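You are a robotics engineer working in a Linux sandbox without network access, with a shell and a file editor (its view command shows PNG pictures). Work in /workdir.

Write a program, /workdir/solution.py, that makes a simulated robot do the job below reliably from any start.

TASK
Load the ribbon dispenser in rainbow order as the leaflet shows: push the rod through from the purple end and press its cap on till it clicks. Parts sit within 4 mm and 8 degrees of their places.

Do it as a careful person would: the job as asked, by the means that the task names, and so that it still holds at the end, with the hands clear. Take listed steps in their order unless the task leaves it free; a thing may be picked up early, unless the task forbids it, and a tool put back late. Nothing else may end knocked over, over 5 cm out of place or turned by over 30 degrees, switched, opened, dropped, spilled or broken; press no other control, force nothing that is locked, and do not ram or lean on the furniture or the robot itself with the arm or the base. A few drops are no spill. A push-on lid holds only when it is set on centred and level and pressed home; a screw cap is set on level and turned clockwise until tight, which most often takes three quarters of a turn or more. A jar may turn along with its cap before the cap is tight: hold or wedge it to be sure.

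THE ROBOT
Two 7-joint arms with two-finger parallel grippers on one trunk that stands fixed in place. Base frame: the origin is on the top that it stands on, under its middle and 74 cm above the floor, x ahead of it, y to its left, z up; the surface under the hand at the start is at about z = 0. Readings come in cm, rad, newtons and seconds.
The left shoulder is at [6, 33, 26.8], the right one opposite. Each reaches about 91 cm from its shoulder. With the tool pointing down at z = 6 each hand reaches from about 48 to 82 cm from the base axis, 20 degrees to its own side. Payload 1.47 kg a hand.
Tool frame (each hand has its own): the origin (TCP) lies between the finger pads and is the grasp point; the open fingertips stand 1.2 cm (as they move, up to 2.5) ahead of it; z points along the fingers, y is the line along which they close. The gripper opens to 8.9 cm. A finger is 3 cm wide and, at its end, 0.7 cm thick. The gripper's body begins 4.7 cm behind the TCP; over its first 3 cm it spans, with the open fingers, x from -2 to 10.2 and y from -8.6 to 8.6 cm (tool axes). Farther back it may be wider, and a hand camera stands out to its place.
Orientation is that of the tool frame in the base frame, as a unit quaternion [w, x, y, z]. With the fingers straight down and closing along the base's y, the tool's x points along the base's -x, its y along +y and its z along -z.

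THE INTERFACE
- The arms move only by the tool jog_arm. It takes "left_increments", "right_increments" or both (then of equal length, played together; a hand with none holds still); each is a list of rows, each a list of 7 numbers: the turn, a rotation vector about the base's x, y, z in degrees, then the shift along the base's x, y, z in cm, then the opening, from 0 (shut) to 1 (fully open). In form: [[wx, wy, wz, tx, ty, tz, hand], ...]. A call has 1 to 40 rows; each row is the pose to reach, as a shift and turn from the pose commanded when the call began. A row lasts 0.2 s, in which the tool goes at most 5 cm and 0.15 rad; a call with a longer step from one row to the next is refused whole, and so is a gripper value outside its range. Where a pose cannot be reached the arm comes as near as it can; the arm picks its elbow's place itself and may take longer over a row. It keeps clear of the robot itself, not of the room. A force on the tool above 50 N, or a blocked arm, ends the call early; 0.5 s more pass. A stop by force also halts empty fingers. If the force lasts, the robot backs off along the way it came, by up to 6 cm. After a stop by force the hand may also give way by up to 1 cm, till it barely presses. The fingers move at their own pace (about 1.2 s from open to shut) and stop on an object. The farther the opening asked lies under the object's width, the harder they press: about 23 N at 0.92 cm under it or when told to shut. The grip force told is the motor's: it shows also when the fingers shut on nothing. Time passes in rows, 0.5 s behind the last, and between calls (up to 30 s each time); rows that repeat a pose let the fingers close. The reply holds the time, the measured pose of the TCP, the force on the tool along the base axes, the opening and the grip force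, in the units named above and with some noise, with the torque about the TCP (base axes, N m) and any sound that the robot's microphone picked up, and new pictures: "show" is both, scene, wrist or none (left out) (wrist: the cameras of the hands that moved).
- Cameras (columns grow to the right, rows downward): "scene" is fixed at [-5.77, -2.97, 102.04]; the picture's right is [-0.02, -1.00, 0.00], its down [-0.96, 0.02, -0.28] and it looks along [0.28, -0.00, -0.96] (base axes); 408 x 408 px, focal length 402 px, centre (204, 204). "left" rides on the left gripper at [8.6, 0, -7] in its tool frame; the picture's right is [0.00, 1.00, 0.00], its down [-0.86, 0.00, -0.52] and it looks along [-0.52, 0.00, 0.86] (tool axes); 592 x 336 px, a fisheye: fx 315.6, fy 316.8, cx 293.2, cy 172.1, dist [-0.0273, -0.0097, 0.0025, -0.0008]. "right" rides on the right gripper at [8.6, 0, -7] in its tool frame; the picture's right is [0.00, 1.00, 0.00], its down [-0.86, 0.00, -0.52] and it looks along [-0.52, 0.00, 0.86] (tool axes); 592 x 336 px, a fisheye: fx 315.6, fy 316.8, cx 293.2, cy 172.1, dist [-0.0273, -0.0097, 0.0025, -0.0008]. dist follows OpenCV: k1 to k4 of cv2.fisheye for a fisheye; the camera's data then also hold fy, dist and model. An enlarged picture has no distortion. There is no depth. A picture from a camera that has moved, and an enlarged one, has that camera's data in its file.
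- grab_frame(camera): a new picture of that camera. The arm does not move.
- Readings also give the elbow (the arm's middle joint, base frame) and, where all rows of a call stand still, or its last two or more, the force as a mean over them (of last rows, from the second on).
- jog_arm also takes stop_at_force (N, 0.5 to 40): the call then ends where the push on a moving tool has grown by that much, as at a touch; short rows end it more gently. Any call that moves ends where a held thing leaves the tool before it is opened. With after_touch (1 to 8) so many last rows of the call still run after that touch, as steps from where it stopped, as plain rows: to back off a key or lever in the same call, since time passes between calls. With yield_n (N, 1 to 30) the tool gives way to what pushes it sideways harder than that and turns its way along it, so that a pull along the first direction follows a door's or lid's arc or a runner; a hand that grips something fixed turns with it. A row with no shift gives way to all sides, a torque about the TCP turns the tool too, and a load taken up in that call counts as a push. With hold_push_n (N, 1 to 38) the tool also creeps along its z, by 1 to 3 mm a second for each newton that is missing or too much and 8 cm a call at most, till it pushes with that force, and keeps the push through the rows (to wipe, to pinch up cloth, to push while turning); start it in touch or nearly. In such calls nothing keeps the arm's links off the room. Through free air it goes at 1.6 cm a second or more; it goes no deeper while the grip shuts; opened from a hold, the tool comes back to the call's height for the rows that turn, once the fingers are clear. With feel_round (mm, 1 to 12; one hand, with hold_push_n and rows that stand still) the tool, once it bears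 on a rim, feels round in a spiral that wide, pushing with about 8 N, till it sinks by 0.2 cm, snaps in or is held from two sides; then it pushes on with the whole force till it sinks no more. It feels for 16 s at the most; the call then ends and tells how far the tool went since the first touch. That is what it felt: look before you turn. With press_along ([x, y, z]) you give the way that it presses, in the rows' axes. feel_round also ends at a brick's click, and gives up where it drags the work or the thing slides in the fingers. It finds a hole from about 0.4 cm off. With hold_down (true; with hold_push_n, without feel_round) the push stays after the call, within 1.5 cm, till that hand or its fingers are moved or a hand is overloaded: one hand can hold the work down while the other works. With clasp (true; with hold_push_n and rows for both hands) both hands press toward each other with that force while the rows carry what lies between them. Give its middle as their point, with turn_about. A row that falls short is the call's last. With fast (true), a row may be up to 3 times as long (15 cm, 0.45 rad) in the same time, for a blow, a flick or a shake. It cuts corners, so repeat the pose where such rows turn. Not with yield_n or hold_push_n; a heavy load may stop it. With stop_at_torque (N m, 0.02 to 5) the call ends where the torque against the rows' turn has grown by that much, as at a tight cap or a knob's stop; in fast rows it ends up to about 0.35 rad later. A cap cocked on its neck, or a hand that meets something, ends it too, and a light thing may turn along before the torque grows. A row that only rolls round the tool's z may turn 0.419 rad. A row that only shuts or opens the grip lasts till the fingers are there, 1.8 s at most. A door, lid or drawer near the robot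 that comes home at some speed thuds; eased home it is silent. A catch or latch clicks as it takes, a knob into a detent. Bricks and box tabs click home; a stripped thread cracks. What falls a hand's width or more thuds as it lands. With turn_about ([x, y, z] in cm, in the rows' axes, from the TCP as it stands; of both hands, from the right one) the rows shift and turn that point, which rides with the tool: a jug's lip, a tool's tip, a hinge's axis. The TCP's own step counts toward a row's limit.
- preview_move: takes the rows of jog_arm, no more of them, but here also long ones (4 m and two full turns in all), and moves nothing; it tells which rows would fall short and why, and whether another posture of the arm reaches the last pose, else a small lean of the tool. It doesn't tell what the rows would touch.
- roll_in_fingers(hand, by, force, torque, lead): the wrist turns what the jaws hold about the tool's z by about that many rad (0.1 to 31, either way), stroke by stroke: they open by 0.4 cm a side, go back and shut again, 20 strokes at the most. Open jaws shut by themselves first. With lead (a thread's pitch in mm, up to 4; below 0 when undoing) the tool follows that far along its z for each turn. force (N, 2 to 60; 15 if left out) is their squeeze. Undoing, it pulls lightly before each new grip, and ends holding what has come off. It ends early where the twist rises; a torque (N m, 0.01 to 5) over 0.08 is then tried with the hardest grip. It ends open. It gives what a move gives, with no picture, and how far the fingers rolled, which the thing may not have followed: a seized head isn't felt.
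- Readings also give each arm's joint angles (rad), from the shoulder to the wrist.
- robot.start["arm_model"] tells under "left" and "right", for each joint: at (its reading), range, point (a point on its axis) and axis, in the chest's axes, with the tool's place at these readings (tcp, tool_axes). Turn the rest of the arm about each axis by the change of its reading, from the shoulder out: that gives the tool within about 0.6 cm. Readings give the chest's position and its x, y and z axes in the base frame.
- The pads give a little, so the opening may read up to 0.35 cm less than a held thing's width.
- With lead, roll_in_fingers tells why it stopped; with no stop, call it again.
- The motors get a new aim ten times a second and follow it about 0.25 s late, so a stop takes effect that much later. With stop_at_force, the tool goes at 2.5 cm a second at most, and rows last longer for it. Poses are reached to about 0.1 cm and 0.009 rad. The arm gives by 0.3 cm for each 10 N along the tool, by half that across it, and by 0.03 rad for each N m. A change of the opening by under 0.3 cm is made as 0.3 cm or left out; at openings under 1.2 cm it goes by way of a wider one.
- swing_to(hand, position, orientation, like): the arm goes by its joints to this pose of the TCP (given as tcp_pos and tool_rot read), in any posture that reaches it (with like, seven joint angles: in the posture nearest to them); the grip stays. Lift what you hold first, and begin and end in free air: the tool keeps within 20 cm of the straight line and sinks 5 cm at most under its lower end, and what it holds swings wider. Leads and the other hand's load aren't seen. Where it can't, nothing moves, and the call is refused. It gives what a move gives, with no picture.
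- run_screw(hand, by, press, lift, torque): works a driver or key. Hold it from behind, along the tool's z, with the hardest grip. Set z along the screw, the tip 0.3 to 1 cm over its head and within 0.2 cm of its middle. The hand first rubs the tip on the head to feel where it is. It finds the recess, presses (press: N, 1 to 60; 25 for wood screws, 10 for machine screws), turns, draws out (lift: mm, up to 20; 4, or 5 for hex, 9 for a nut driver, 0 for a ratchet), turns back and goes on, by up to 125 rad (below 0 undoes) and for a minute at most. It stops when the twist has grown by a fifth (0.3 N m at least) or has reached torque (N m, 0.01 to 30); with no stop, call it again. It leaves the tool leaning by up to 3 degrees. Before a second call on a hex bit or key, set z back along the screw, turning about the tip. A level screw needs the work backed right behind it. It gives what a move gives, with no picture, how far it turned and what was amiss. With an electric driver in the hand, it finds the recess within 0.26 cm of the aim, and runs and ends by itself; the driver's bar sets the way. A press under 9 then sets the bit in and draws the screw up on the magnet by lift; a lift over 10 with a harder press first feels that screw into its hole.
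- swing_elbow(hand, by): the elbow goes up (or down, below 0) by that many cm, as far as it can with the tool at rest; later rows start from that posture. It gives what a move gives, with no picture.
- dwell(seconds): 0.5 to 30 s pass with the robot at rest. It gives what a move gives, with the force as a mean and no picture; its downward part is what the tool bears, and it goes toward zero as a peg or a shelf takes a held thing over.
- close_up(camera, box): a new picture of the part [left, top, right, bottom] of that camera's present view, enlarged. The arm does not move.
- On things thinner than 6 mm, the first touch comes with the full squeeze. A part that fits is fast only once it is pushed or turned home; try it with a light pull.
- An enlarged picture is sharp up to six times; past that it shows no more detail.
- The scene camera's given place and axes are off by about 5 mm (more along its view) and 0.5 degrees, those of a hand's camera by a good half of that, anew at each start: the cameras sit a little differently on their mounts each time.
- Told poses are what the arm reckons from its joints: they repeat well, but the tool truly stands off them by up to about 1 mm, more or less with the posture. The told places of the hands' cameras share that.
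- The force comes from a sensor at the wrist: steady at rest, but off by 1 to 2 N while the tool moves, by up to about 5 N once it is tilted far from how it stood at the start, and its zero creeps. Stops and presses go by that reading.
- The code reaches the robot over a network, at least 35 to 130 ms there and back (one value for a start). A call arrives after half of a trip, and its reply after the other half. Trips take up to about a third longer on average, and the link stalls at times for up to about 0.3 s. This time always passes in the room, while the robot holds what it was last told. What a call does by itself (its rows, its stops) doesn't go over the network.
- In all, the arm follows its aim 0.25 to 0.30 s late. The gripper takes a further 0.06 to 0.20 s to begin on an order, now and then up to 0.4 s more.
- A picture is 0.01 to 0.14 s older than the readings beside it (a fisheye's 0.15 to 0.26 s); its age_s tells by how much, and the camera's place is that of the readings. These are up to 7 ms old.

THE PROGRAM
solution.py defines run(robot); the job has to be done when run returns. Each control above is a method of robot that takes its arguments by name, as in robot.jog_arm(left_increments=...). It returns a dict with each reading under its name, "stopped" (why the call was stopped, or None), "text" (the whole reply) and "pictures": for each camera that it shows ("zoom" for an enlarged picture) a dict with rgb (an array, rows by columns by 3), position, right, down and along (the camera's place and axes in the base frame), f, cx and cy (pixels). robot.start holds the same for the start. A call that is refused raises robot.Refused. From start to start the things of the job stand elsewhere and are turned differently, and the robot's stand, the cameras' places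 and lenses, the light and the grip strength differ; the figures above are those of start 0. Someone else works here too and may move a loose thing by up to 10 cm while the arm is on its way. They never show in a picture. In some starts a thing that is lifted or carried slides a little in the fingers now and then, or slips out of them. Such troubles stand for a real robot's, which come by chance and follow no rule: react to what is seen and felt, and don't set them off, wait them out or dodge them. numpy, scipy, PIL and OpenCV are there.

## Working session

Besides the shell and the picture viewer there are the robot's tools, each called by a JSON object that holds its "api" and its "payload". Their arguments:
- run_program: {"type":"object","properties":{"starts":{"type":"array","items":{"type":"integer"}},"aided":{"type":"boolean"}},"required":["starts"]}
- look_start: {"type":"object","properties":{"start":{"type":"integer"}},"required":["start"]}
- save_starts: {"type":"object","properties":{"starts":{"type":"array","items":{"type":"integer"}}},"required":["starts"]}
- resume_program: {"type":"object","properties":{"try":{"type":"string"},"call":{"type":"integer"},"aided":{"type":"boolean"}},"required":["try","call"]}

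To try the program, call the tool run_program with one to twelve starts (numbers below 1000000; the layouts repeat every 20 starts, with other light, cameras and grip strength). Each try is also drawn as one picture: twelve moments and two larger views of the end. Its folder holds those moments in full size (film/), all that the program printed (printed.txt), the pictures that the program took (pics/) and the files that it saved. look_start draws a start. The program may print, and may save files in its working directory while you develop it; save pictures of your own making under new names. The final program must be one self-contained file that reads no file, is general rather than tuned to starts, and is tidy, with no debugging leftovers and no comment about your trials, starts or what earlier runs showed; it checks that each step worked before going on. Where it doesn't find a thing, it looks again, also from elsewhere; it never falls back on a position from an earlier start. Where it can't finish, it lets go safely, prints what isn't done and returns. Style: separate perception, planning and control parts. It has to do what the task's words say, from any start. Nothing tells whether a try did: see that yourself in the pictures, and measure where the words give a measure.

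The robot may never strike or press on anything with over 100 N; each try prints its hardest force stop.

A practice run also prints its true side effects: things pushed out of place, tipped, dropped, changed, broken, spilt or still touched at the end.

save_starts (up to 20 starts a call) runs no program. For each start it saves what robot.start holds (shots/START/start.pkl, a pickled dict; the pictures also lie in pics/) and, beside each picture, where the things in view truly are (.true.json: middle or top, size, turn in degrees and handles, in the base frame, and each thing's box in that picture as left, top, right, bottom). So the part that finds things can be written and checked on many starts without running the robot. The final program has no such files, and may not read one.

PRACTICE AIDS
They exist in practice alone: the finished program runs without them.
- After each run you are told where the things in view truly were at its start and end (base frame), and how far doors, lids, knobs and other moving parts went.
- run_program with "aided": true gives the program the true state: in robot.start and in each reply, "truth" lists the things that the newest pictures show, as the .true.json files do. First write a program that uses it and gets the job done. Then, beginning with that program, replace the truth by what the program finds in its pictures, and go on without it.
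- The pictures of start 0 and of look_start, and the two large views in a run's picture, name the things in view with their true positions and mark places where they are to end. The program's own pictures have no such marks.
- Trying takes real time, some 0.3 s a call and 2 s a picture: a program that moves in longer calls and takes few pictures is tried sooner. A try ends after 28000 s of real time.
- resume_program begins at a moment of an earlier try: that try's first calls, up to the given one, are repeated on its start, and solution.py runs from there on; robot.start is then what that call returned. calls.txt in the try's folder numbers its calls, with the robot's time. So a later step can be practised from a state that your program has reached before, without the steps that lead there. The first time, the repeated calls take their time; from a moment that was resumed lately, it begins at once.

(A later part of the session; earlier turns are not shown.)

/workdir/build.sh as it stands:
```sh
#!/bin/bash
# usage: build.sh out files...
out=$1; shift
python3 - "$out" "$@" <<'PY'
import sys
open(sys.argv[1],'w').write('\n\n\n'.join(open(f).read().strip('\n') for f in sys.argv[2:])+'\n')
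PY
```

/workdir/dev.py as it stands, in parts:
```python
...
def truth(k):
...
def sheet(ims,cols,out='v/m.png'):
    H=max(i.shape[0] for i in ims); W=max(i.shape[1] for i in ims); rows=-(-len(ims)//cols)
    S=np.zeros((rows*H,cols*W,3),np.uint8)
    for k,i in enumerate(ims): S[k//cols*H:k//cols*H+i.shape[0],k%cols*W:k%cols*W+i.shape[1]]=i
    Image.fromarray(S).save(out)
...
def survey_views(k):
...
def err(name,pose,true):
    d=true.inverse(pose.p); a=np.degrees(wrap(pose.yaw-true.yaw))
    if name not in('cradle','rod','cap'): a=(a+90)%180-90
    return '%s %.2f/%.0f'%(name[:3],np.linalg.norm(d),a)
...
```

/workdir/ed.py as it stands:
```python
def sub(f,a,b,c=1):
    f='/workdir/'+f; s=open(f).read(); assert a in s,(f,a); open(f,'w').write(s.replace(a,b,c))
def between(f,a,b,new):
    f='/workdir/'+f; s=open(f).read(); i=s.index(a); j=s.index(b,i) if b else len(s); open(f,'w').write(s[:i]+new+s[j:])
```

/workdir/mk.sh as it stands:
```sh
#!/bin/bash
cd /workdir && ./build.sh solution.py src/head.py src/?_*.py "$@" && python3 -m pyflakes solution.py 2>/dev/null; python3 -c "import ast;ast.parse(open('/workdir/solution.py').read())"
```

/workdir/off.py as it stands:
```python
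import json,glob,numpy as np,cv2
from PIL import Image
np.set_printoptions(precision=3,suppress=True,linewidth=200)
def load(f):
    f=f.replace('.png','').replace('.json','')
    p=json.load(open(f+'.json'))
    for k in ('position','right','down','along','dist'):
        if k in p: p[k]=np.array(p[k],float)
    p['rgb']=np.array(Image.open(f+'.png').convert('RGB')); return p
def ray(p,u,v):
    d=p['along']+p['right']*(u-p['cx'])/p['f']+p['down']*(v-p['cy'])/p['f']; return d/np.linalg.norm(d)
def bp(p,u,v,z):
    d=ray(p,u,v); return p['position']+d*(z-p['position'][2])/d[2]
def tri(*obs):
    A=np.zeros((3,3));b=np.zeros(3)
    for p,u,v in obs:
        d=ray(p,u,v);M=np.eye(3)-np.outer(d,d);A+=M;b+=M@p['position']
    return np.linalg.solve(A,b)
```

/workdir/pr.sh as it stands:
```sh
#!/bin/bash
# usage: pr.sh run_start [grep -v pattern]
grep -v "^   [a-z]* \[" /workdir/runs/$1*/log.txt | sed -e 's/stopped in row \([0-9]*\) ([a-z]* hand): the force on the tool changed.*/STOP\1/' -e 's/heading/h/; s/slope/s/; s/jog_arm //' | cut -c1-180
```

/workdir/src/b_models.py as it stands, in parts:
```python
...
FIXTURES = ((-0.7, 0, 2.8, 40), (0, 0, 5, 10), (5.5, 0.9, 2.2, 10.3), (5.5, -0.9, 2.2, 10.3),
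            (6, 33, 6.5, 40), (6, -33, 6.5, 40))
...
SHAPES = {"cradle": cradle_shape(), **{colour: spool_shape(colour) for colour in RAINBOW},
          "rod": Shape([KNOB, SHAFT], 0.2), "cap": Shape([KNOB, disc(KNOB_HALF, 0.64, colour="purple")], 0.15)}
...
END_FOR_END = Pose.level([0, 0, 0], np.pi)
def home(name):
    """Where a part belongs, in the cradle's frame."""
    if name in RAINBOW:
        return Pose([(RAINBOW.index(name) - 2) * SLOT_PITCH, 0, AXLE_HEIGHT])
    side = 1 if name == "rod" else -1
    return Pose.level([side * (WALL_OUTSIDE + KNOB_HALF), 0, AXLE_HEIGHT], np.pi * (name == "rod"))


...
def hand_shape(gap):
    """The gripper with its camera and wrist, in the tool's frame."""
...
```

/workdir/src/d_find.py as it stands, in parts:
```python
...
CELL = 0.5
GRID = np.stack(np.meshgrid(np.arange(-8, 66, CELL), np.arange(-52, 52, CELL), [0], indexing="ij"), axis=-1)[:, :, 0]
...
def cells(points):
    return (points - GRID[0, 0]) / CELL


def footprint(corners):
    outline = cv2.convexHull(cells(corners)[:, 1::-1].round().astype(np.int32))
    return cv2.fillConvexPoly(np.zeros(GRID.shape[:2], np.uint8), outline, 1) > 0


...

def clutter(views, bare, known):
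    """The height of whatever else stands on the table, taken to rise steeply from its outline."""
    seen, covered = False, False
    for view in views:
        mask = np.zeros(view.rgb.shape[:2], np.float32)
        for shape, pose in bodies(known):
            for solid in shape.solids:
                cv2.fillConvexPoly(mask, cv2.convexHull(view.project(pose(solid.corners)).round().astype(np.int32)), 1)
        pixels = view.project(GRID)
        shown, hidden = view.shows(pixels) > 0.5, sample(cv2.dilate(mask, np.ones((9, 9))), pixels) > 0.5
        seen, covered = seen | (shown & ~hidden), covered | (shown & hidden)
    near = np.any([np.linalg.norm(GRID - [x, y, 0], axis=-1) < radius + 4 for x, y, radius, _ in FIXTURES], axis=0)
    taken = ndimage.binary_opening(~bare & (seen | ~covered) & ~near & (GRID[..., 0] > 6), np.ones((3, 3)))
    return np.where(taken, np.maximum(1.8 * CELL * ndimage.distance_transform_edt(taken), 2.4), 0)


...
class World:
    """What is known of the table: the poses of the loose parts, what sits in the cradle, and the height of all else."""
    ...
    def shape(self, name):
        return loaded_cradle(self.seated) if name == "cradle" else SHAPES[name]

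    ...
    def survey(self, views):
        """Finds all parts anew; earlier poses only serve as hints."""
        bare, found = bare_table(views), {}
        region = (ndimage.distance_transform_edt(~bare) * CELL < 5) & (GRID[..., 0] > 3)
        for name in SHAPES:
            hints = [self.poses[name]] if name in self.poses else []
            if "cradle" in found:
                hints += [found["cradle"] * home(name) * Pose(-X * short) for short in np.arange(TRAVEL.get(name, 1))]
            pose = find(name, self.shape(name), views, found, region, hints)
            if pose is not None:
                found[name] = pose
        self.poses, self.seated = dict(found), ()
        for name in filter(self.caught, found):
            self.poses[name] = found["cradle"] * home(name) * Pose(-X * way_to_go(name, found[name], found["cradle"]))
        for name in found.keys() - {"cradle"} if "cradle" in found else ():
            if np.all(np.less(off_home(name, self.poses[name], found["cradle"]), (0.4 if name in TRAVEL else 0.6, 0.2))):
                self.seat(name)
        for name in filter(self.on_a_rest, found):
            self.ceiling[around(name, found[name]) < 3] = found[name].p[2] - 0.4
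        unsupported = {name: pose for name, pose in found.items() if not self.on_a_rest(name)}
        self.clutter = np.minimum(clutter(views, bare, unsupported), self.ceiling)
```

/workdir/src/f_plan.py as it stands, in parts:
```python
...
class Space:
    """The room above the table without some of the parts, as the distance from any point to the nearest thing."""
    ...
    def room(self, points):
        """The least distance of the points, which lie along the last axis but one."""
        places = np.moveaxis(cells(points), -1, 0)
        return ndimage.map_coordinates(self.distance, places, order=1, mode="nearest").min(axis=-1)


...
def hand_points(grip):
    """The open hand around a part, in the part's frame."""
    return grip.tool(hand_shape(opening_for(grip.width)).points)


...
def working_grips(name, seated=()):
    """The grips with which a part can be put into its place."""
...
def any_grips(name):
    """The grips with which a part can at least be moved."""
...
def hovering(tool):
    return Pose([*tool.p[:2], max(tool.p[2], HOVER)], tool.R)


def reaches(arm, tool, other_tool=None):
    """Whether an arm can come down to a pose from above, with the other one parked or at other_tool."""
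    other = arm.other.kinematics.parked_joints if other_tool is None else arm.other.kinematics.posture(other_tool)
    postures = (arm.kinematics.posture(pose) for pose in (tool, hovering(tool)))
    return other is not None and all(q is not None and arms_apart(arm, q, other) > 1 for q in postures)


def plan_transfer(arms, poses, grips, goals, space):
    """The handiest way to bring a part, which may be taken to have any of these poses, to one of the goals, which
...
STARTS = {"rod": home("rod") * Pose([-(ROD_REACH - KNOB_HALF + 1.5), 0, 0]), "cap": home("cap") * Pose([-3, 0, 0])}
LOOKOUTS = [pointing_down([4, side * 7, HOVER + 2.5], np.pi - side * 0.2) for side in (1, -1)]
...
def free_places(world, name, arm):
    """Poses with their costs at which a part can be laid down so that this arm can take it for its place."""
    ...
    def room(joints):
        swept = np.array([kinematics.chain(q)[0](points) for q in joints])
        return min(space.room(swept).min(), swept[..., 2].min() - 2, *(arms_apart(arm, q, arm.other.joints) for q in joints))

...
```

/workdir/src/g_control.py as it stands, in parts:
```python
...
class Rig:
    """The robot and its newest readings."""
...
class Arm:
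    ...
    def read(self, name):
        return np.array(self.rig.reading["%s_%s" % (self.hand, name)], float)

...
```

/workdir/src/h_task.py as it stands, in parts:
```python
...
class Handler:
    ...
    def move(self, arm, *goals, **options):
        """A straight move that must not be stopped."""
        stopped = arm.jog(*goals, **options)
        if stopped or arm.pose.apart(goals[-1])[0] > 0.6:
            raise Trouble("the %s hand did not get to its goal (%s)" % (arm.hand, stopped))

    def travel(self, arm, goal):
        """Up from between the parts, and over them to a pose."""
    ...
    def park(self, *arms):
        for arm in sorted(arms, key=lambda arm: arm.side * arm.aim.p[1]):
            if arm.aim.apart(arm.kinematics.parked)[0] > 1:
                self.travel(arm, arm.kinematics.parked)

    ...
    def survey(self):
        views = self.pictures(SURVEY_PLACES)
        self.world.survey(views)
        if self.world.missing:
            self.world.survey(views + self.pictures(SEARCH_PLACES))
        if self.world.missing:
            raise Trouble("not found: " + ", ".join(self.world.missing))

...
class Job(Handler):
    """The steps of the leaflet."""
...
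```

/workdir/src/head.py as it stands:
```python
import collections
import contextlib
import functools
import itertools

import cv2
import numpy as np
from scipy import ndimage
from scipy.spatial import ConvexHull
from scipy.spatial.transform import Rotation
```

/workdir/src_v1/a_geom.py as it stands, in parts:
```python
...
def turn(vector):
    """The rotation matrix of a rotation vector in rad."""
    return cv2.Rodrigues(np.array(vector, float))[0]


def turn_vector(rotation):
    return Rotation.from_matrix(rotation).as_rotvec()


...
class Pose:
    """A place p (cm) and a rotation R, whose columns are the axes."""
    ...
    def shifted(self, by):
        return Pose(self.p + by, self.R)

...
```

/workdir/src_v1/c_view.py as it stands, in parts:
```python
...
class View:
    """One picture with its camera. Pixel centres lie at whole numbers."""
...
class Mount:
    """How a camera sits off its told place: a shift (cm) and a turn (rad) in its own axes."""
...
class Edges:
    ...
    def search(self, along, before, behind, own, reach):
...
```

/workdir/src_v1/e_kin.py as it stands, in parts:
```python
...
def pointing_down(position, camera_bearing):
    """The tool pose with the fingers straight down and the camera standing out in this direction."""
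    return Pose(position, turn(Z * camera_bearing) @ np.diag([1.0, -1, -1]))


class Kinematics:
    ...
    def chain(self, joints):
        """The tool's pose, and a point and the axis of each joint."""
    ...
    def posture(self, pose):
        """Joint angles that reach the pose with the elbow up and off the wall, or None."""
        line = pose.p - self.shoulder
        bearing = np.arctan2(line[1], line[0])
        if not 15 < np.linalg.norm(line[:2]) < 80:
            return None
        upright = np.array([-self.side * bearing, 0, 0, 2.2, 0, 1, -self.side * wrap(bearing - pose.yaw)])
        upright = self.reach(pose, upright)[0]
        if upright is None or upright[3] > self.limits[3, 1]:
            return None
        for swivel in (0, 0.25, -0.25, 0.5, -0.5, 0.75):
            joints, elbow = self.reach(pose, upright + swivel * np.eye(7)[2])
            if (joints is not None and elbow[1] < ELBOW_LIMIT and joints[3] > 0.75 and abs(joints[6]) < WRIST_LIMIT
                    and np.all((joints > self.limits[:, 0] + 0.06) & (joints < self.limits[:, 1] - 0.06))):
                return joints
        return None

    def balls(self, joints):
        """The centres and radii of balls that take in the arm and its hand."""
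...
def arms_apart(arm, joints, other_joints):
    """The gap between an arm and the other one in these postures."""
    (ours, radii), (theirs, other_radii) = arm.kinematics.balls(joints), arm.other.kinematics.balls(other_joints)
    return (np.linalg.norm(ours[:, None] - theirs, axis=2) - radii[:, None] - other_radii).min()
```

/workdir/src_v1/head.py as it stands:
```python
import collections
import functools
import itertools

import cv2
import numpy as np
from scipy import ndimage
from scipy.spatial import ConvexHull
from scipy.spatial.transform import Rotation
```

```bash
cd /workdir; ./pr.sh 021_start7 | grep -m1 -B10 -A1 Trouble; echo; ./pr.sh 021_start9 | grep -B6 -A3 Trouble | head -40; head -12 runs/021_start8/log.txt
```

```text
#182 cpu83 let_go right
  fit043 #185 cradle [24.00 24.07 -0.05] h 45.0 s 0.2 moved [ 0.07  0.02 -0.05] sup [0.61] err [-0.03 -0.02 -0.05] 0.0
  fit044 #186 yellow [24.02 24.09 4.18] h 45.1 s 0.2 moved [ 0.04 -0.    0.03] sup [0.75] err [ 0.01 -0.02 -0.02] 0.1
#186 cpu84 insert_rod 
#186 cpu85 approach rod left c0.0 -> [42.29 42.39 4.22] h -135.0 s -0.2
  fit045 #192 rod [20.21 -3.59 2.02] h 56.1 s 0.1 moved [-0.02  0.05  0.1 ] sup [0.82] err [-0.1   0.    0.04] 0.1
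  fit046 #194 rod [20.22 -3.57 1.99] h 56.1 s 0.3 moved [ 0.01  0.   -0.03] sup [0.87] err [-0.09 -0.    0.03] 0.1
   #196 t324 left p[19.85 -4.15  3.82] f[-0.3  0.  -0.5] gap 4.03  
  fit047 #200 rod [20.22 -3.49 10.67] h 56.1 s 0.1 moved [ 0.06  0.03 -0.02] sup [0.69] err [-0.01  0.04 -0.02] 87.1
  fit048 #203 rod [42.28 42.33 10.70] h -135.0 s -0.1 moved [ 0.02 -0.    0.02] sup [0.85] err [ 0.02  0.1  -0.01] 59.0
Trouble: swing_to was refused: it found no way there; nothing moved.
#203 cpu88 draw_out left

#184 cpu79 insert_rod 
#184 cpu80 approach rod left c0.0 -> [36.65 13.18 4.13] h -104.8 s -0.1
  fit045 #188 rod [15.67 -2.86 1.97] h 84.2 s 0.1 moved [-0.18 -0.11  0.14] sup [0.86] err [ 0.06 -0.07 -0.02] 0.2
  fit046 #190 rod [15.67 -2.85 1.97] h 84.2 s 0.1 moved [ 0.01  0.   -0.  ] sup [0.9] err [ 0.07 -0.07 -0.02] 0.2
   #192 t306 left p[15.63 -3.48  3.78] f[-0.4 -0.1  0.2] gap 4.03  
   #195 t311 left p[15.65 -3.48 12.53] f[-0.2  0.   0.2] gap 1.25 stopped in row 6 (left hand): the held thing left the tool; the commanded pose i 
Trouble: the left hand did not get to its goal (stopped in row 6 (left hand): the held thing left the tool; the commanded pose is now the measured one).
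#221 cpu87 survey 6
  seated ('red', 'orange', 'yellow', 'green', 'blue') missing []
#221 cpu127 place_cradle 
--
   #257 t440 left p[32.22 -3.18  5.91] f[1.3 6.2 2.8] gap 2.40  
#258 cpu134 let_go left
  fit057 #262 cradle [29.88 -12.20 -0.13] h 75.2 s 0.2 moved [-0.33  0.1  -0.13] sup [0.8] err [ 0.08  0.05 -0.13] 0.2
  fit058 #263 rod [32.05 -3.99 3.98] h -104.4 s -0.2 moved [ 0.04  0.01 -0.12] sup [0.83] err [-0.03  0.07 -0.15] 90.6
#263 cpu135 press_cap 
#263 cpu138 approach cap right c1.0 -> [44.00 -16.00 1.21] h 90.0 s 0.0
Trouble: swing_to was refused: it found no way there; nothing moved.
#291 cpu144 survey 6
  seated ('red', 'orange', 'yellow', 'green', 'blue', 'rod') missing []
#291 cpu186 place_cradle 
#291 cpu186 press_cap 
#291 cpu189 approach cap right c1.0 -> [44.00 -16.00 1.21] h 90.0 s 0.0
Trouble: swing_to was refused: it found no way there; nothing moved.
Not done: cap
#32 cpu7 survey 6
  seated () missing []
   cradle [33.23 7.16 -0.02] heading -89.5 slope 0.0
   red [44.93 -5.85 4.21] heading 92.9 slope 1.8
   orange [44.34 9.70 4.18] heading 92.1 slope 0.4
   yellow [45.16 -11.08 4.16] heading 91.8 slope -0.2
   green [44.55 4.49 4.20] heading 92.3 slope 0.3
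   blue [44.75 -0.72 4.18] heading 91.7 slope -0.3
   rod [31.98 -21.12 1.95] heading 86.1 slope 0.3
   cap [30.19 24.21 1.10] heading 101.1 slope 0.2
#32 cpu32 place_cradle 
#32 cpu33 load_spool red
```

```bash
cd /workdir; cat >> dev.py <<'E'
class FakeRobot:
    def __init__(s,k): s.start=pickle.load(open('shots/%d/start.pkl'%(k%20),'rb'))
def survey_case(run,i=0):
    d=glob.glob('runs/'+run)[0]; f=sorted(glob.glob(d+'/survey*.pkl'),key=lambda s:int(s.split('survey')[-1][:-4]))[i]; D=pickle.load(open(f,'rb'))
    w=World(); w.poses={n:Pose(*p) for n,p in D['poses'].items()}; w.seated=D['seated']; w.clutter=D['clutter'].astype(float); w.ceiling=D['ceiling'].astype(float)
    V=[]
    for v in D['views']:
        m=Mount(.2,.004); m.error=v['error']; m.balance=v['balance']
        V.append(View(v['pic'],m,[(hand_shape(g),Pose(p,R)) for g,p,R in v['hands']]))
    return Rig(FakeRobot(int(d.split('start')[-1]))),w,V
def height_map(w,pts=(),s=3):
    H=w.clutter; im=np.zeros(H.shape+(3,),np.uint8); im[H>0]=(np.clip(H[H>0]/20,0,1)[:,None]*[150,150,150]+[90,70,60])
    col=dict(cradle=(255,255,255),red=(255,0,0),orange=(255,140,0),yellow=(255,255,0),green=(0,200,0),blue=(60,60,255),rod=(200,150,100),cap=(255,0,255))
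    for x,y,r,h in FIXTURES: im[np.linalg.norm(GRID-[x,y,0],axis=-1)<r]=(0,120,120)
    for n,p in w.poses.items():
        for so in w.shape(n).solids: im[footprint(p(so.corners))]=col[n]
    im=cv2.resize(im,None,fx=s,fy=s,interpolation=cv2.INTER_NEAREST)
    for P in pts:
        for c in cells(np.asarray(P)): cv2.circle(im,(int(c[1]*s+1),int(c[0]*s+1)),1,(0,255,255),-1)
    return np.ascontiguousarray(im[::-1,::-1])
E
cat > q1.py <<'E'
exec(open('dev.py').read())
ims=[]
for r in ('021_start8','021_start2','021_start9','021_start4'):
    rig,w,V=survey_case(r); ims.append(height_map(w))
    if r[-1]=='8':
        sp=Space(w,['cradle'],'red')
        for g in working_grips('red'):
            for p in (w.poses['red'],w.poses['red']*END_FOR_END):
                h=p(hand_points(g)); d=sp.room(h[:,None]); print(d.min(),h[d.argmin()],[reaches(a,p*g.tool) for a in rig.arms])
            goal=w.poses['cradle']*home('red'); h=goal(hand_points(g)); d=sp.room(h[:,None]); print('goal',d.min(),h[d.argmin()],[reaches(a,goal*g.tool) for a in rig.arms])
sheet(ims,2)
E
python3 q1.py
```

```text
-0.25 [53.01  -3.933 13.242] [True, True]
-0.25 [53.063 -4.984 11.708] [True, True]
goal 2.203571740083153 [39.526 10.117  7.877] [True, True]
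-0.25000000000000006 [53.107 -5.866 11.179] [True, True]
-0.25 [53.063 -4.984 11.708] [True, True]
goal 2.203571740083153 [39.526 10.117  7.877] [True, True]
```

View /workdir/v/m.png

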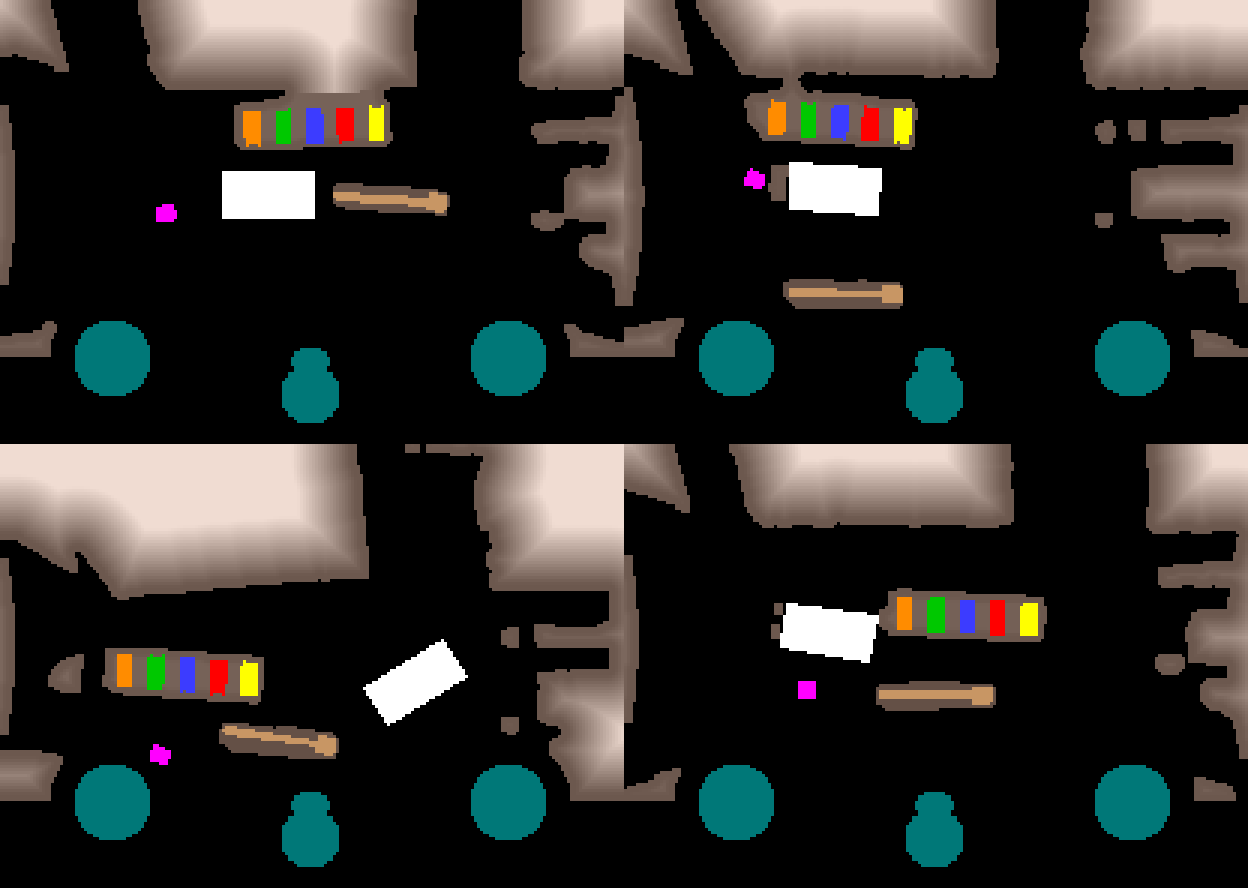

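```bash
cd /workdir; python3 - <<'E'
from ed import *
sub('src/d_find.py','def clutter(views, bare, known):','def clutter(views, bare, known, ceiling):')
sub('src/d_find.py','''taken to rise steeply from its outline."""''','''taken to rise steeply from its outline unless a ceiling is known."""''')
sub('src/d_find.py','''    return np.where(taken, np.maximum(1.8 * CELL * ndimage.distance_transform_edt(taken), 2.4), 0)''','''    rising = np.maximum(1.8 * CELL * ndimage.distance_transform_edt(taken & np.isinf(ceiling)), 2.4)
    return taken * np.where(np.isinf(ceiling), rising, ceiling)''')
sub('src/d_find.py','np.minimum(clutter(views, bare, unsupported), self.ceiling)','clutter(views, bare, unsupported, self.ceiling)')
E
cat > q2.py <<'E'
exec(open('dev.py').read())
rig,w,V=survey_case('021_start7',1); c=w.poses['cradle']; L,R=rig.left,rig.right
ql=L.kinematics.posture(hovering(c*STARTS['rod']*working_grips('rod')[0].tool)); 
for lo in LOOKOUTS:
    qr=R.kinematics.posture(c*lo); print(c*lo,arms_apart(R,qr,ql),qr,ql)
    (a,ra),(b,rb)=R.kinematics.balls(qr),L.kinematics.balls(ql); d=np.linalg.norm(a[:,None]-b,axis=2)-ra[:,None]-rb; i,j=np.unravel_index(d.argmin(),d.shape); print(i,a[i],j,b[j])
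    print(R.kinematics.chain(qr)[1])
rig,w,V=survey_case('021_start9',2); L,R=rig.left,rig.right
p=w.poses['cap']; t=plan_transfer(rig.arms,[p],any_grips('cap'),free_places(w,'cap',R),Space(w,taking='cap'))
tool=hovering(t.pose*t.grip.tool); qr=t.arm.kinematics.posture(tool); print(t.arm.hand,tool,tool.R[:,2],arms_apart(R,qr,L.kinematics.parked_joints),qr)
(a,ra),(b,rb)=R.kinematics.balls(qr),L.kinematics.balls(L.kinematics.parked_joints); d=np.linalg.norm(a[:,None]-b,axis=2)-ra[:,None]-rb; i,j=np.unravel_index(d.argmin(),d.shape); print(i,a[i],j,b[j])
print(R.kinematics.chain(qr)[1])
E
python3 q2.py; sed -n 200,206p runs/021_start7/calls.txt
```

```text
[21.80 31.73 14.84] heading -146.4 slope -0.1 1.7647726455182866 [ 1.332  0.771  0.     1.156 -0.001  1.213 -2.396] [-0.26  -0.141  0.     2.52  -0.002  0.761  0.528]
44 [15.118 27.295 23.819] 6 [ 5.99  33.    23.953]
[[  5.99  -33.     26.81 ]
 [  5.99  -33.     26.81 ]
 [ 10.822 -13.162  47.831]
 [ 11.715  -9.501  44.174]
 [ 19.962  24.313  39.503]
 [ 19.962  24.313  39.503]
 [ 21.776  31.716  29.815]]
[31.70 21.84 14.84] heading -123.5 slope -0.1 9.55795245345416 [ 0.567  0.658  0.75   1.537 -0.478  1.136 -2.711] [-0.26  -0.141  0.     2.52  -0.002  0.761  0.528]
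39 [31.681 21.823 29.814] 30 [31.282 39.71  39.939]
[[  5.99  -33.     26.81 ]
 [  5.99  -33.     26.81 ]
 [ 21.101 -23.376  50.001]
 [ 21.745 -18.723  47.653]
 [ 30.499  14.295  39.503]
 [ 30.499  14.295  39.503]
 [ 31.681  21.823  29.814]]
right [13.55 23.70 12.50] heading 75.0 slope 30.0 [ 0.13   0.483 -0.866] 1.6927934935949125 [ 1.404  0.257  0.     2.261 -0.434  0.113  0.514]
42 [ 9.036 22.318 16.83 ] 4 [ 6.01  33.    18.249]
[[  6.01  -33.     26.82 ]
 [  6.01  -33.     26.82 ]
 [  7.244 -25.667  55.163]
 [  8.096 -20.655  53.832]
 [ 12.463   5.282  30.567]
 [ 12.463   5.282  30.567]
 [ 11.602  16.469  25.476]]
200 329.5 s close_up
201 332.7 s swing_to
202 333.8 s jog_arm
203 333.9 s close_up
204 338.0 s swing_to
205 339.1 s jog_arm
206 339.2 s close_up
```

```bash
cd /workdir; cat > /tmp/probe.py <<'E'
def run(robot):
    job=Job(robot); rig=job.rig; L,R=rig.left,rig.right
    job.park(L,R)
    def rows(arm,goals):
        return [[*np.degrees(turn_vector(g.R@arm.aim.R.T)),*(g.p-arm.aim.p),1.0] for g in goals]
    first=True
    for bearing in (0.0,-np.pi/2,np.pi/2):
        job.travel(R,pointing_down([28,12,12.5],bearing))
        for end in ([8,22],[14,27],[18,36]):
            goals=[pointing_down(p,bearing) for p in np.linspace([28,12,12.5],[*end,12.5],20)]
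            goals+=[g.shifted((goals[-1].p-goals[0].p)/19*(k+1)) for k,g in enumerate([goals[-1]]*4)]
            r=robot.preview_move(right_increments=np.array(rows(R,goals)).tolist())
            print(bearing,end,r['text'][:600] if first else r['text'][:300],[k for k in r] if first else ''); first=False
            print('  mine',[None if q is None else round(float(arms_apart(R,q,L.joints)),1) for q in map(R.kinematics.posture,goals[11:])])
E
./mk.sh /tmp/probe.py
```

```text
(no output)
```

{"api": "run_program", "payload": {"starts": [8], "aided": true}}

```text
start 8: the program ran to its end; ended at 31 s after 19 calls; force stops 0; side effects: none; picture: runs/022_start8/film.png
truly, at the start (base frame, cm): dispenser cradle middle [33.3, 7.2, 2.9], turned -90.0 degrees; red ribbon spool middle [45.0, -5.9, 4.2], turned 2.0 degrees; orange ribbon spool middle [44.4, 9.7, 4.2], turned 2.0 degrees; yellow ribbon spool middle [45.2, -11.1, 4.2], turned 2.0 degrees; green ribbon spool middle [44.6, 4.5, 4.2], turned 2.0 degrees; blue ribbon spool middle [44.8, -0.7, 4.2], turned 2.0 degrees; wooden rod middle [32.6, -13.2, 2.0], turned 86.0 degrees; purple end cap middle [30.2, 24.2, 1.2], turned 101.0 degrees; rod rest middle [32.5, -13.6, 1.1], turned -94.0 degrees; spool rest middle [44.8, -0.7, 1.8], turned -88.0 degrees; leaflet middle [60.8, 3.4, 13.3], turned -89.0 degrees; letter a block middle [43.5, -38.8, 1.4], turned -87.0 degrees; thumb nut middle [29.0, -38.5, 0.6], turned 0.0 degrees; letter o block middle [43.9, -44.0, 1.4], turned -94.0 degrees
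truly, at the end (base frame, cm): dispenser cradle middle [33.3, 7.2, 2.9], turned -90.0 degrees; red ribbon spool middle [45.0, -5.9, 4.2], turned 2.0 degrees; orange ribbon spool middle [44.4, 9.7, 4.2], turned 2.0 degrees; yellow ribbon spool middle [45.2, -11.1, 4.2], turned 2.0 degrees; green ribbon spool middle [44.6, 4.5, 4.2], turned 2.0 degrees; blue ribbon spool middle [44.8, -0.7, 4.2], turned 2.0 degrees; wooden rod middle [32.6, -13.2, 2.0], turned 86.0 degrees; purple end cap middle [30.2, 24.2, 1.2], turned 101.0 degrees; spool rest middle [44.8, -0.7, 1.8], turned -88.0 degrees; rod rest middle [32.5, -13.6, 1.1], turned -94.0 degrees; leaflet middle [60.8, 3.4, 13.3], turned -89.0 degrees
) ['stopped', 'text', 'right hand would fall short', 'truth', 'pictures']
  mine [5.8, 4.7, 3.6, 2.6, 1.6, 0.6, -0.4, -1.3, -2.1, -2.9, -3.5, -3.9, -4.1]
0.0 [14, 27] right hand would fall short: row 17, 18, 19, 20, 21, 22, 23, 24 (row 17: the arm would meet the other arm; short by 0.9 cm and 0.0 rad; no clear posture reaches the last pose from here) 
  mine [6.7, 5.7, 4.6, 3.6, 2.6, 1.5, 0.4, -0.6, -1.7, -2.7, -3.8, -4.8, -5.9]
0.0 [18, 36] right hand would fall short: row 20, 21, 22, 23, 24 (row 20: the arm would meet the other arm; short by 1.0 cm and 0.0 rad; no clear posture reaches the last pose from here) 
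  mine [5.8, 4.8, 3.9, 3.1, 2.3, 1.7, 1.1, 0.7, 0.5, None, None, None, None]
-1.5707963267948966 [8, 22] right hand would fall short: row 15, 16, 17, 18, 19, 20, 21, 22, 23, 24 (row 15: the arm would meet the other arm; short by 1.0 cm and 0.0 rad; no clear posture reaches the last pose from here) 
  mine [None, None, None, None, None, None, None, None, None, None, None, None, None]
-1.5707963267948966 [14, 27] right hand would fall short: row 18, 19, 20, 21, 22, 23, 24 (row 18: the arm would meet the other arm; short by 1.3 cm and 0.0 rad; no clear posture reaches the last pose from here) 
  mine [6.3, 5.2, 4.2, None, None, None, None, None, None, None, None, None, None]
-1.5707963267948966 [18, 36] right hand would fall short: row 16, 17, 18, 19, 20, 21, 22, 23, 24 (row 16: the arm would meet the other arm; short by 1.6 cm and 0.0 rad; no clear posture reaches the last pose from here) 
  mine [4.6, 3.6, 2.6, 1.6, 0.8, 0.1, None, None, None, None, None, None, None]
1.5707963267948966 [8, 22] right hand would fall short: row 15, 16, 17, 18, 19, 20, 21, 22, 23, 24 (row 15: the arm would meet the other arm; short by 1.4 cm and 0.0 rad; no clear posture reaches the last pose from here) 
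  mine [3.7, 2.5, 1.4, 0.2, -0.9, -2.1, -3.2, -4.3, -5.3, -6.3, -7.0, -7.1, -6.6]
1.5707963267948966 [14, 27] right hand would fall short: row 17, 18, 19, 20, 21, 22, 23, 24 (row 17: the arm would meet the other arm; short by 0.4 cm and 0.0 rad; no clear posture reaches the last pose from here) 
  mine [5.5, 4.6, 3.7, 2.8, 2.0, 0.9, -0.1, -1.2, -2.3, -3.3, -4.4, -5.4, -6.4]
1.5707963267948966 [18, 36] right hand would fall short: row 16, 17, 18, 19, 20, 21, 22, 23, 24 (row 16: the arm would meet the other arm; short by 1.6 cm and 0.0 rad; no clear posture reaches the last pose from here) 
  mine [4.6, 3.6, 2.6, 1.6, 0.8, 0.1, -0.4, -0.8, -1.0, None, None, None, None]
```

```bash
cd /workdir; cat > f1.py <<'E'
exec(open('dev.py').read())
for k in [int(a) for a in sys.argv[1:] if a[0]!='-']:
    g=sorted(glob.glob('runs/*_start%d/survey*.pkl'%k))
    g=[f for f in g if int(f.split('/')[1][:3])>=21]
    V=survey_case(g[0].split('/')[1])[2] if g else survey_views(k)
    P,T=truth(k); t=time.time(); w=World(); w.survey(V)
    pickle.dump(({n:(p.p,p.R) for n,p in w.poses.items()},w.clutter,w.ceiling),open('v/world%d.pkl'%k,'wb'))
    print(k,len(V),round(time.time()-t,1),' | '.join(err(n,w.poses[n],P[n]) if n in w.poses else n+' MISSING' for n in SHAPES),flush=True)
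E
(OMP_NUM_THREADS=1 python3 f1.py 0 1 2 3 4 5 6 7 8 9 > v/f1a.txt 2>&1 &  OMP_NUM_THREADS=1 python3 f1.py 10 11 12 13 14 15 16 17 18 19 > v/f1b.txt 2>&1; wait); cat v/f1a.txt v/f1b.txt | cut -c1-150
```

```text
0 6 24.3 cra 0.11/-0 | red 0.06/-1 | ora 0.16/0 | yel 0.30/1 | gre 0.11/-1 | blu 0.09/-0 | rod 0.18/-4 | cap 0.17/-178
1 4 17.3 cra 0.12/-0 | red 0.21/-2 | ora 0.19/-1 | yel 0.18/-2 | gre 0.25/-2 | blu 0.16/-2 | rod 0.26/-2 | cap 0.23/-179
2 6 26.7 cra 0.16/0 | red 0.09/2 | ora 0.14/2 | yel 0.20/-0 | gre 0.13/1 | blu 0.10/1 | rod 0.16/1 | cap 0.15/-179
3 4 16.2 cra 0.19/0 | red 0.23/0 | ora 0.24/1 | yel 0.24/0 | gre 0.24/1 | blu 0.25/0 | rod 0.29/-2 | cap 0.27/-179
4 6 29.5 cra 0.17/-1 | red 0.23/2 | ora 0.16/2 | yel 0.32/1 | gre 0.12/2 | blu 0.15/2 | rod 0.27/-0 | cap 0.16/-177
5 4 17.0 cra 0.20/-0 | red 0.24/3 | ora 0.31/3 | yel 0.30/2 | gre 0.27/2 | blu 0.22/2 | rod 0.51/-0 | cap 0.33/-177
6 4 21.2 cra 0.20/0 | red 0.21/1 | ora 0.21/2 | yel 0.29/0 | gre 0.24/2 | blu 0.24/1 | rod 0.30/0 | cap 0.21/-178
7 6 21.6 cra 0.05/-0 | red 0.14/0 | ora 0.20/1 | yel 0.15/-0 | gre 0.26/0 | blu 0.17/0 | rod 0.17/-0 | cap 0.27/-180
8 6 22.4 cra 0.08/0 | red 0.09/1 | ora 0.07/0 | yel 0.07/-0 | gre 0.06/0 | blu 0.07/-0 | rod 0.10/0 | cap 0.10/-180
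9 6 22.2 cra 0.24/0 | red 0.17/2 | ora 0.11/2 | yel 0.24/1 | gre 0.19/2 | blu 0.12/2 | rod 0.25/-2 | cap 0.16/-179
10 4 18.5 cra 0.16/-1 | red 0.18/2 | ora 0.18/3 | yel 0.29/2 | gre 0.14/3 | blu 0.16/2 | rod 0.16/0 | cap 0.08/-180
11 4 19.0 cra 0.20/-0 | red 0.28/1 | ora 0.39/-1 | yel 0.30/0 | gre 0.31/1 | blu 0.30/1 | rod 0.24/0 | cap 0.28/-179
12 6 23.9 cra 0.15/-0 | red 0.21/0 | ora 0.20/-0 | yel 0.27/0 | gre 0.19/0 | blu 0.18/-0 | rod 0.25/1 | cap 0.40/-179
13 6 24.2 cra 0.10/0 | red 0.08/-1 | ora 0.13/-1 | yel 0.14/-0 | gre 0.11/-1 | blu 0.10/-1 | rod 0.12/0 | cap 0.16/-180
14 6 29.0 cra 0.19/-0 | red 0.17/3 | ora 0.23/4 | yel 0.20/2 | gre 0.18/2 | blu 0.24/3 | rod 0.16/1 | cap 0.18/-180
15 6 27.7 cra 0.08/0 | red 0.06/1 | ora 0.08/1 | yel 0.13/1 | gre 0.09/1 | blu 0.06/1 | rod 0.05/-1 | cap 0.09/-179
16 6 21.1 cra 0.25/-0 | red 0.15/-0 | ora 0.16/-1 | yel 0.20/-0 | gre 0.20/-0 | blu 0.14/-1 | rod 0.23/-2 | cap 0.18/-179
17 6 21.6 cra 0.27/0 | red 0.12/-1 | ora 0.26/-2 | yel 0.24/-2 | gre 0.20/-1 | blu 0.21/-1 | rod 0.40/-0 | cap 0.44/178
18 6 20.9 cra 0.38/-0 | red 0.09/4 | ora 0.15/3 | yel 0.17/3 | gre 0.16/4 | blu 0.14/4 | rod 0.35/-1 | cap 0.15/-175
19 6 26.4 cra 0.26/0 | red 0.18/-2 | ora 0.22/-2 | yel 0.24/-2 | gre 0.22/-1 | blu 0.21/-2 | rod 0.26/0 | cap 0.32/-178
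```

```bash
cd /workdir; cat > /tmp/probe.py <<'E'
import re
def run(robot):
    job=Job(robot); rig=job.rig; L,R=rig.left,rig.right
    job.park(L,R); sp=Space(job.world); pts=hand_shape(8.9).points
    def rows(arm,goals):
        return [[*np.degrees(turn_vector(g.R@arm.aim.R.T)),*(g.p-arm.aim.p),1.0] for g in goals]
    def probe(arm,start,end,R_,tag):
        goals=[Pose(p,R_) for p in np.linspace(start,end,30)]
        r=robot.preview_move(**{arm.hand+'_increments':np.array(rows(arm,goals)).tolist()})
        m=re.search(r'\(row (\d+): ([^;]*)',r['text'])
        if not m: print(tag,'free'); return
        g=goals[int(m.group(1))-1]; q=arm.kinematics.posture(g)
        print(tag,m.group(2)[:40],g.p.round(1),'room %.1f'%sp.room(g(pts)),None if q is None else q.round(1)[[3,5,6]])
    for bearing in (0.0,-np.pi/2,np.pi/2,-2.2):
        job.travel(R,pointing_down([26,-4,12.5],bearing))
        for end in ([2,0,4],[0,-10,4]): probe(R,[26,-4,12.5],end,R.aim.R,'post %.1f'%bearing)
    job.park(R)
    for bearing,tilt in ((0,0.5),(0,0.8),(np.pi/2,0.5),(-np.pi/2,0.5),(-1.0,0.5)):
        job.travel(L,pointing_down([32,20,14],bearing))
        Rt=turn(Z*-0.6)@turn(Y*tilt)@turn(Z*0.6)@L.aim.R
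        job.move(L,Pose(L.aim.p,Rt))
        probe(L,L.aim.p,[8,31,3],Rt,'own %.1f %.1f'%(bearing,tilt))
E
sed -i 's/if not 15 < np.linalg.norm/if not 8 < np.linalg.norm/' src/e_kin.py; ./mk.sh /tmp/probe.py
```

```text
(no output)
```

{"api": "run_program", "payload": {"starts": [8], "aided": true}}

```text
start 8: the program crashed; ended at 29 s after 16 calls; force stops 0; side effects: none; picture: runs/023_start8/film.png
truly, at the start (base frame, cm): dispenser cradle middle [33.3, 7.2, 2.9], turned -90.0 degrees; red ribbon spool middle [45.0, -5.9, 4.2], turned 2.0 degrees; orange ribbon spool middle [44.4, 9.7, 4.2], turned 2.0 degrees; yellow ribbon spool middle [45.2, -11.1, 4.2], turned 2.0 degrees; green ribbon spool middle [44.6, 4.5, 4.2], turned 2.0 degrees; blue ribbon spool middle [44.8, -0.7, 4.2], turned 2.0 degrees; wooden rod middle [32.6, -13.2, 2.0], turned 86.0 degrees; purple end cap middle [30.2, 24.2, 1.2], turned 101.0 degrees; rod rest middle [32.5, -13.6, 1.1], turned -94.0 degrees; spool rest middle [44.8, -0.7, 1.8], turned -88.0 degrees; leaflet middle [60.8, 3.4, 13.3], turned -89.0 degrees; letter a block middle [43.5, -38.8, 1.4], turned -87.0 degrees; thumb nut middle [29.0, -38.5, 0.6], turned 0.0 degrees; letter o block middle [43.9, -44.0, 1.4], turned -94.0 degrees
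truly, at the end (base frame, cm): dispenser cradle middle [33.3, 7.2, 2.9], turned -90.0 degrees; red ribbon spool middle [45.0, -5.9, 4.2], turned 2.0 degrees; orange ribbon spool middle [44.4, 9.7, 4.2], turned 2.0 degrees; yellow ribbon spool middle [45.2, -11.1, 4.2], turned 2.0 degrees; green ribbon spool middle [44.6, 4.5, 4.2], turned 2.0 degrees; blue ribbon spool middle [44.8, -0.7, 4.2], turned 2.0 degrees; wooden rod middle [32.6, -13.2, 2.0], turned 86.0 degrees; purple end cap middle [30.2, 24.2, 1.2], turned 101.0 degrees; rod rest middle [32.5, -13.6, 1.1], turned -94.0 degrees; spool rest middle [44.8, -0.7, 1.8], turned -88.0 degrees; leaflet middle [60.8, 3.4, 13.3], turned -89.0 degrees; thumb nut middle [29.0, -38.5, 0.6], turned 0.0 degrees; letter a block middle [43.5, -38.8, 1.4], turned -87.0 degrees
post 0.0 the arm would meet the robot's body [ 6.1 -0.7  5.5] room -0.2 [2.8 0.5 1.6]
post 0.0 the arm would meet the robot's body [ 4.5 -9.   5.5] room -0.2 [3.  0.5 1.6]
post -1.6 the arm would meet the robot's body [ 8.6 -1.1  6.3] room -0.3 None
post -1.6 free
post 1.6 the arm would meet the robot's body [ 8.6 -1.1  6.3] room -0.3 [ 2.8  0.5 -0.1]
post 1.6 the arm would meet the robot's body [ 1.8 -9.6  4.6] room -0.3 [3.1 0.5 0.2]
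Traceback (most recent call last):
  File "solution.py", line 1552, in run
    job.travel(R,pointing_down([26,-4,12.5],bearing))
    ~~~~~~~~~~^^^^^^^^^^^^^^^^^^^^^^^^^^^^^^^^^^^^^^^
  File "solution.py", line 1156, in travel
    raise Trouble("the %s hand has no free way" % arm.hand)
<run_path>.Trouble: the right hand has no free way
```

```bash
cd /workdir; python3 - <<'E'
s=open('/tmp/probe.py').read()
i=s.index('    for bearing in (0.0'); j=s.index('    job.park(R)')
s=s[:i]+s[j:]
s=s.replace("((0,0.5),(0,0.8),(np.pi/2,0.5),(-np.pi/2,0.5),(-1.0,0.5))","((0,0.5),(0,0.8),(np.pi/2,0.5),(-np.pi/2,0.5),(-np.pi/2,0.8))")
s=s.replace("'room %.1f'%sp.room(g(pts)),","'axis dist %.1f'%np.linalg.norm(g(pts)[:,:2]-[6,33],axis=1).min(),")
open('/tmp/probe.py','w').write(s)
E
./mk.sh /tmp/probe.py; wc -l solution.py
```

```text
1556 solution.py
```

{"api": "run_program", "payload": {"starts": [8], "aided": true}}

```text
start 8: the program ran to its end; ended at 45 s after 24 calls; force stops 0; side effects: none; picture: runs/024_start8/film.png
truly, at the start (base frame, cm): dispenser cradle middle [33.3, 7.2, 2.9], turned -90.0 degrees; red ribbon spool middle [45.0, -5.9, 4.2], turned 2.0 degrees; orange ribbon spool middle [44.4, 9.7, 4.2], turned 2.0 degrees; yellow ribbon spool middle [45.2, -11.1, 4.2], turned 2.0 degrees; green ribbon spool middle [44.6, 4.5, 4.2], turned 2.0 degrees; blue ribbon spool middle [44.8, -0.7, 4.2], turned 2.0 degrees; wooden rod middle [32.6, -13.2, 2.0], turned 86.0 degrees; purple end cap middle [30.2, 24.2, 1.2], turned 101.0 degrees; rod rest middle [32.5, -13.6, 1.1], turned -94.0 degrees; spool rest middle [44.8, -0.7, 1.8], turned -88.0 degrees; leaflet middle [60.8, 3.4, 13.3], turned -89.0 degrees; letter a block middle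 [43.5, -38.8, 1.4], turned -87.0 degrees; thumb nut middle [29.0, -38.5, 0.6], turned 0.0 degrees; letter o block middle [43.9, -44.0, 1.4], turned -94.0 degrees
truly, at the end (base frame, cm): dispenser cradle middle [33.3, 7.2, 2.9], turned -90.0 degrees; red ribbon spool middle [45.0, -5.9, 4.2], turned 2.0 degrees; orange ribbon spool middle [44.4, 9.7, 4.2], turned 2.0 degrees; yellow ribbon spool middle [45.2, -11.1, 4.2], turned 2.0 degrees; green ribbon spool middle [44.6, 4.5, 4.2], turned 2.0 degrees; blue ribbon spool middle [44.8, -0.7, 4.2], turned 2.0 degrees; wooden rod middle [32.6, -13.2, 2.0], turned 86.0 degrees; purple end cap middle [30.2, 24.2, 1.2], turned 101.0 degrees; spool rest middle [44.8, -0.7, 1.8], turned -88.0 degrees; letter a block middle [43.5, -38.8, 1.4], turned -87.0 degrees; letter o block middle [43.9, -44.0, 1.4], turned -94.0 degrees; letter k block middle [43.5, -49.2, 1.4], turned -90.0 degrees; leaflet middle [60.8, 3.4, 13.3], turned -89.0 degrees; leaflet middle [60.9, -57.0, 13.3], turned -90.0 degrees; thumb nut middle [29.0, -38.5, 0.6], turned 0.0 degrees; rod rest middle [32.5, -13.6, 1.1], turned -94.0 degrees
own 0.0 0.5 the arm would meet the robot's body [15.4 27.6  6.4] axis dist 7.8 [3.  1.2 0.3]
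own 0.0 0.8 the arm would meet the robot's body [14.6 28.   6. ] axis dist 7.3 [2.9 1.2 0.6]
own 1.6 0.5 the arm would meet the robot's body [17.1 26.8  7.2] axis dist 7.8 [3.  1.1 2. ]
own -1.6 0.5 the arm would meet the robot's body [17.1 26.8  7.2] axis dist 7.8 [ 3.   1.1 -1.1]
own -1.6 0.8 the arm would meet the robot's body [15.4 27.6  6.4] axis dist 6.6 [ 2.8  1.2 -1. ]
```

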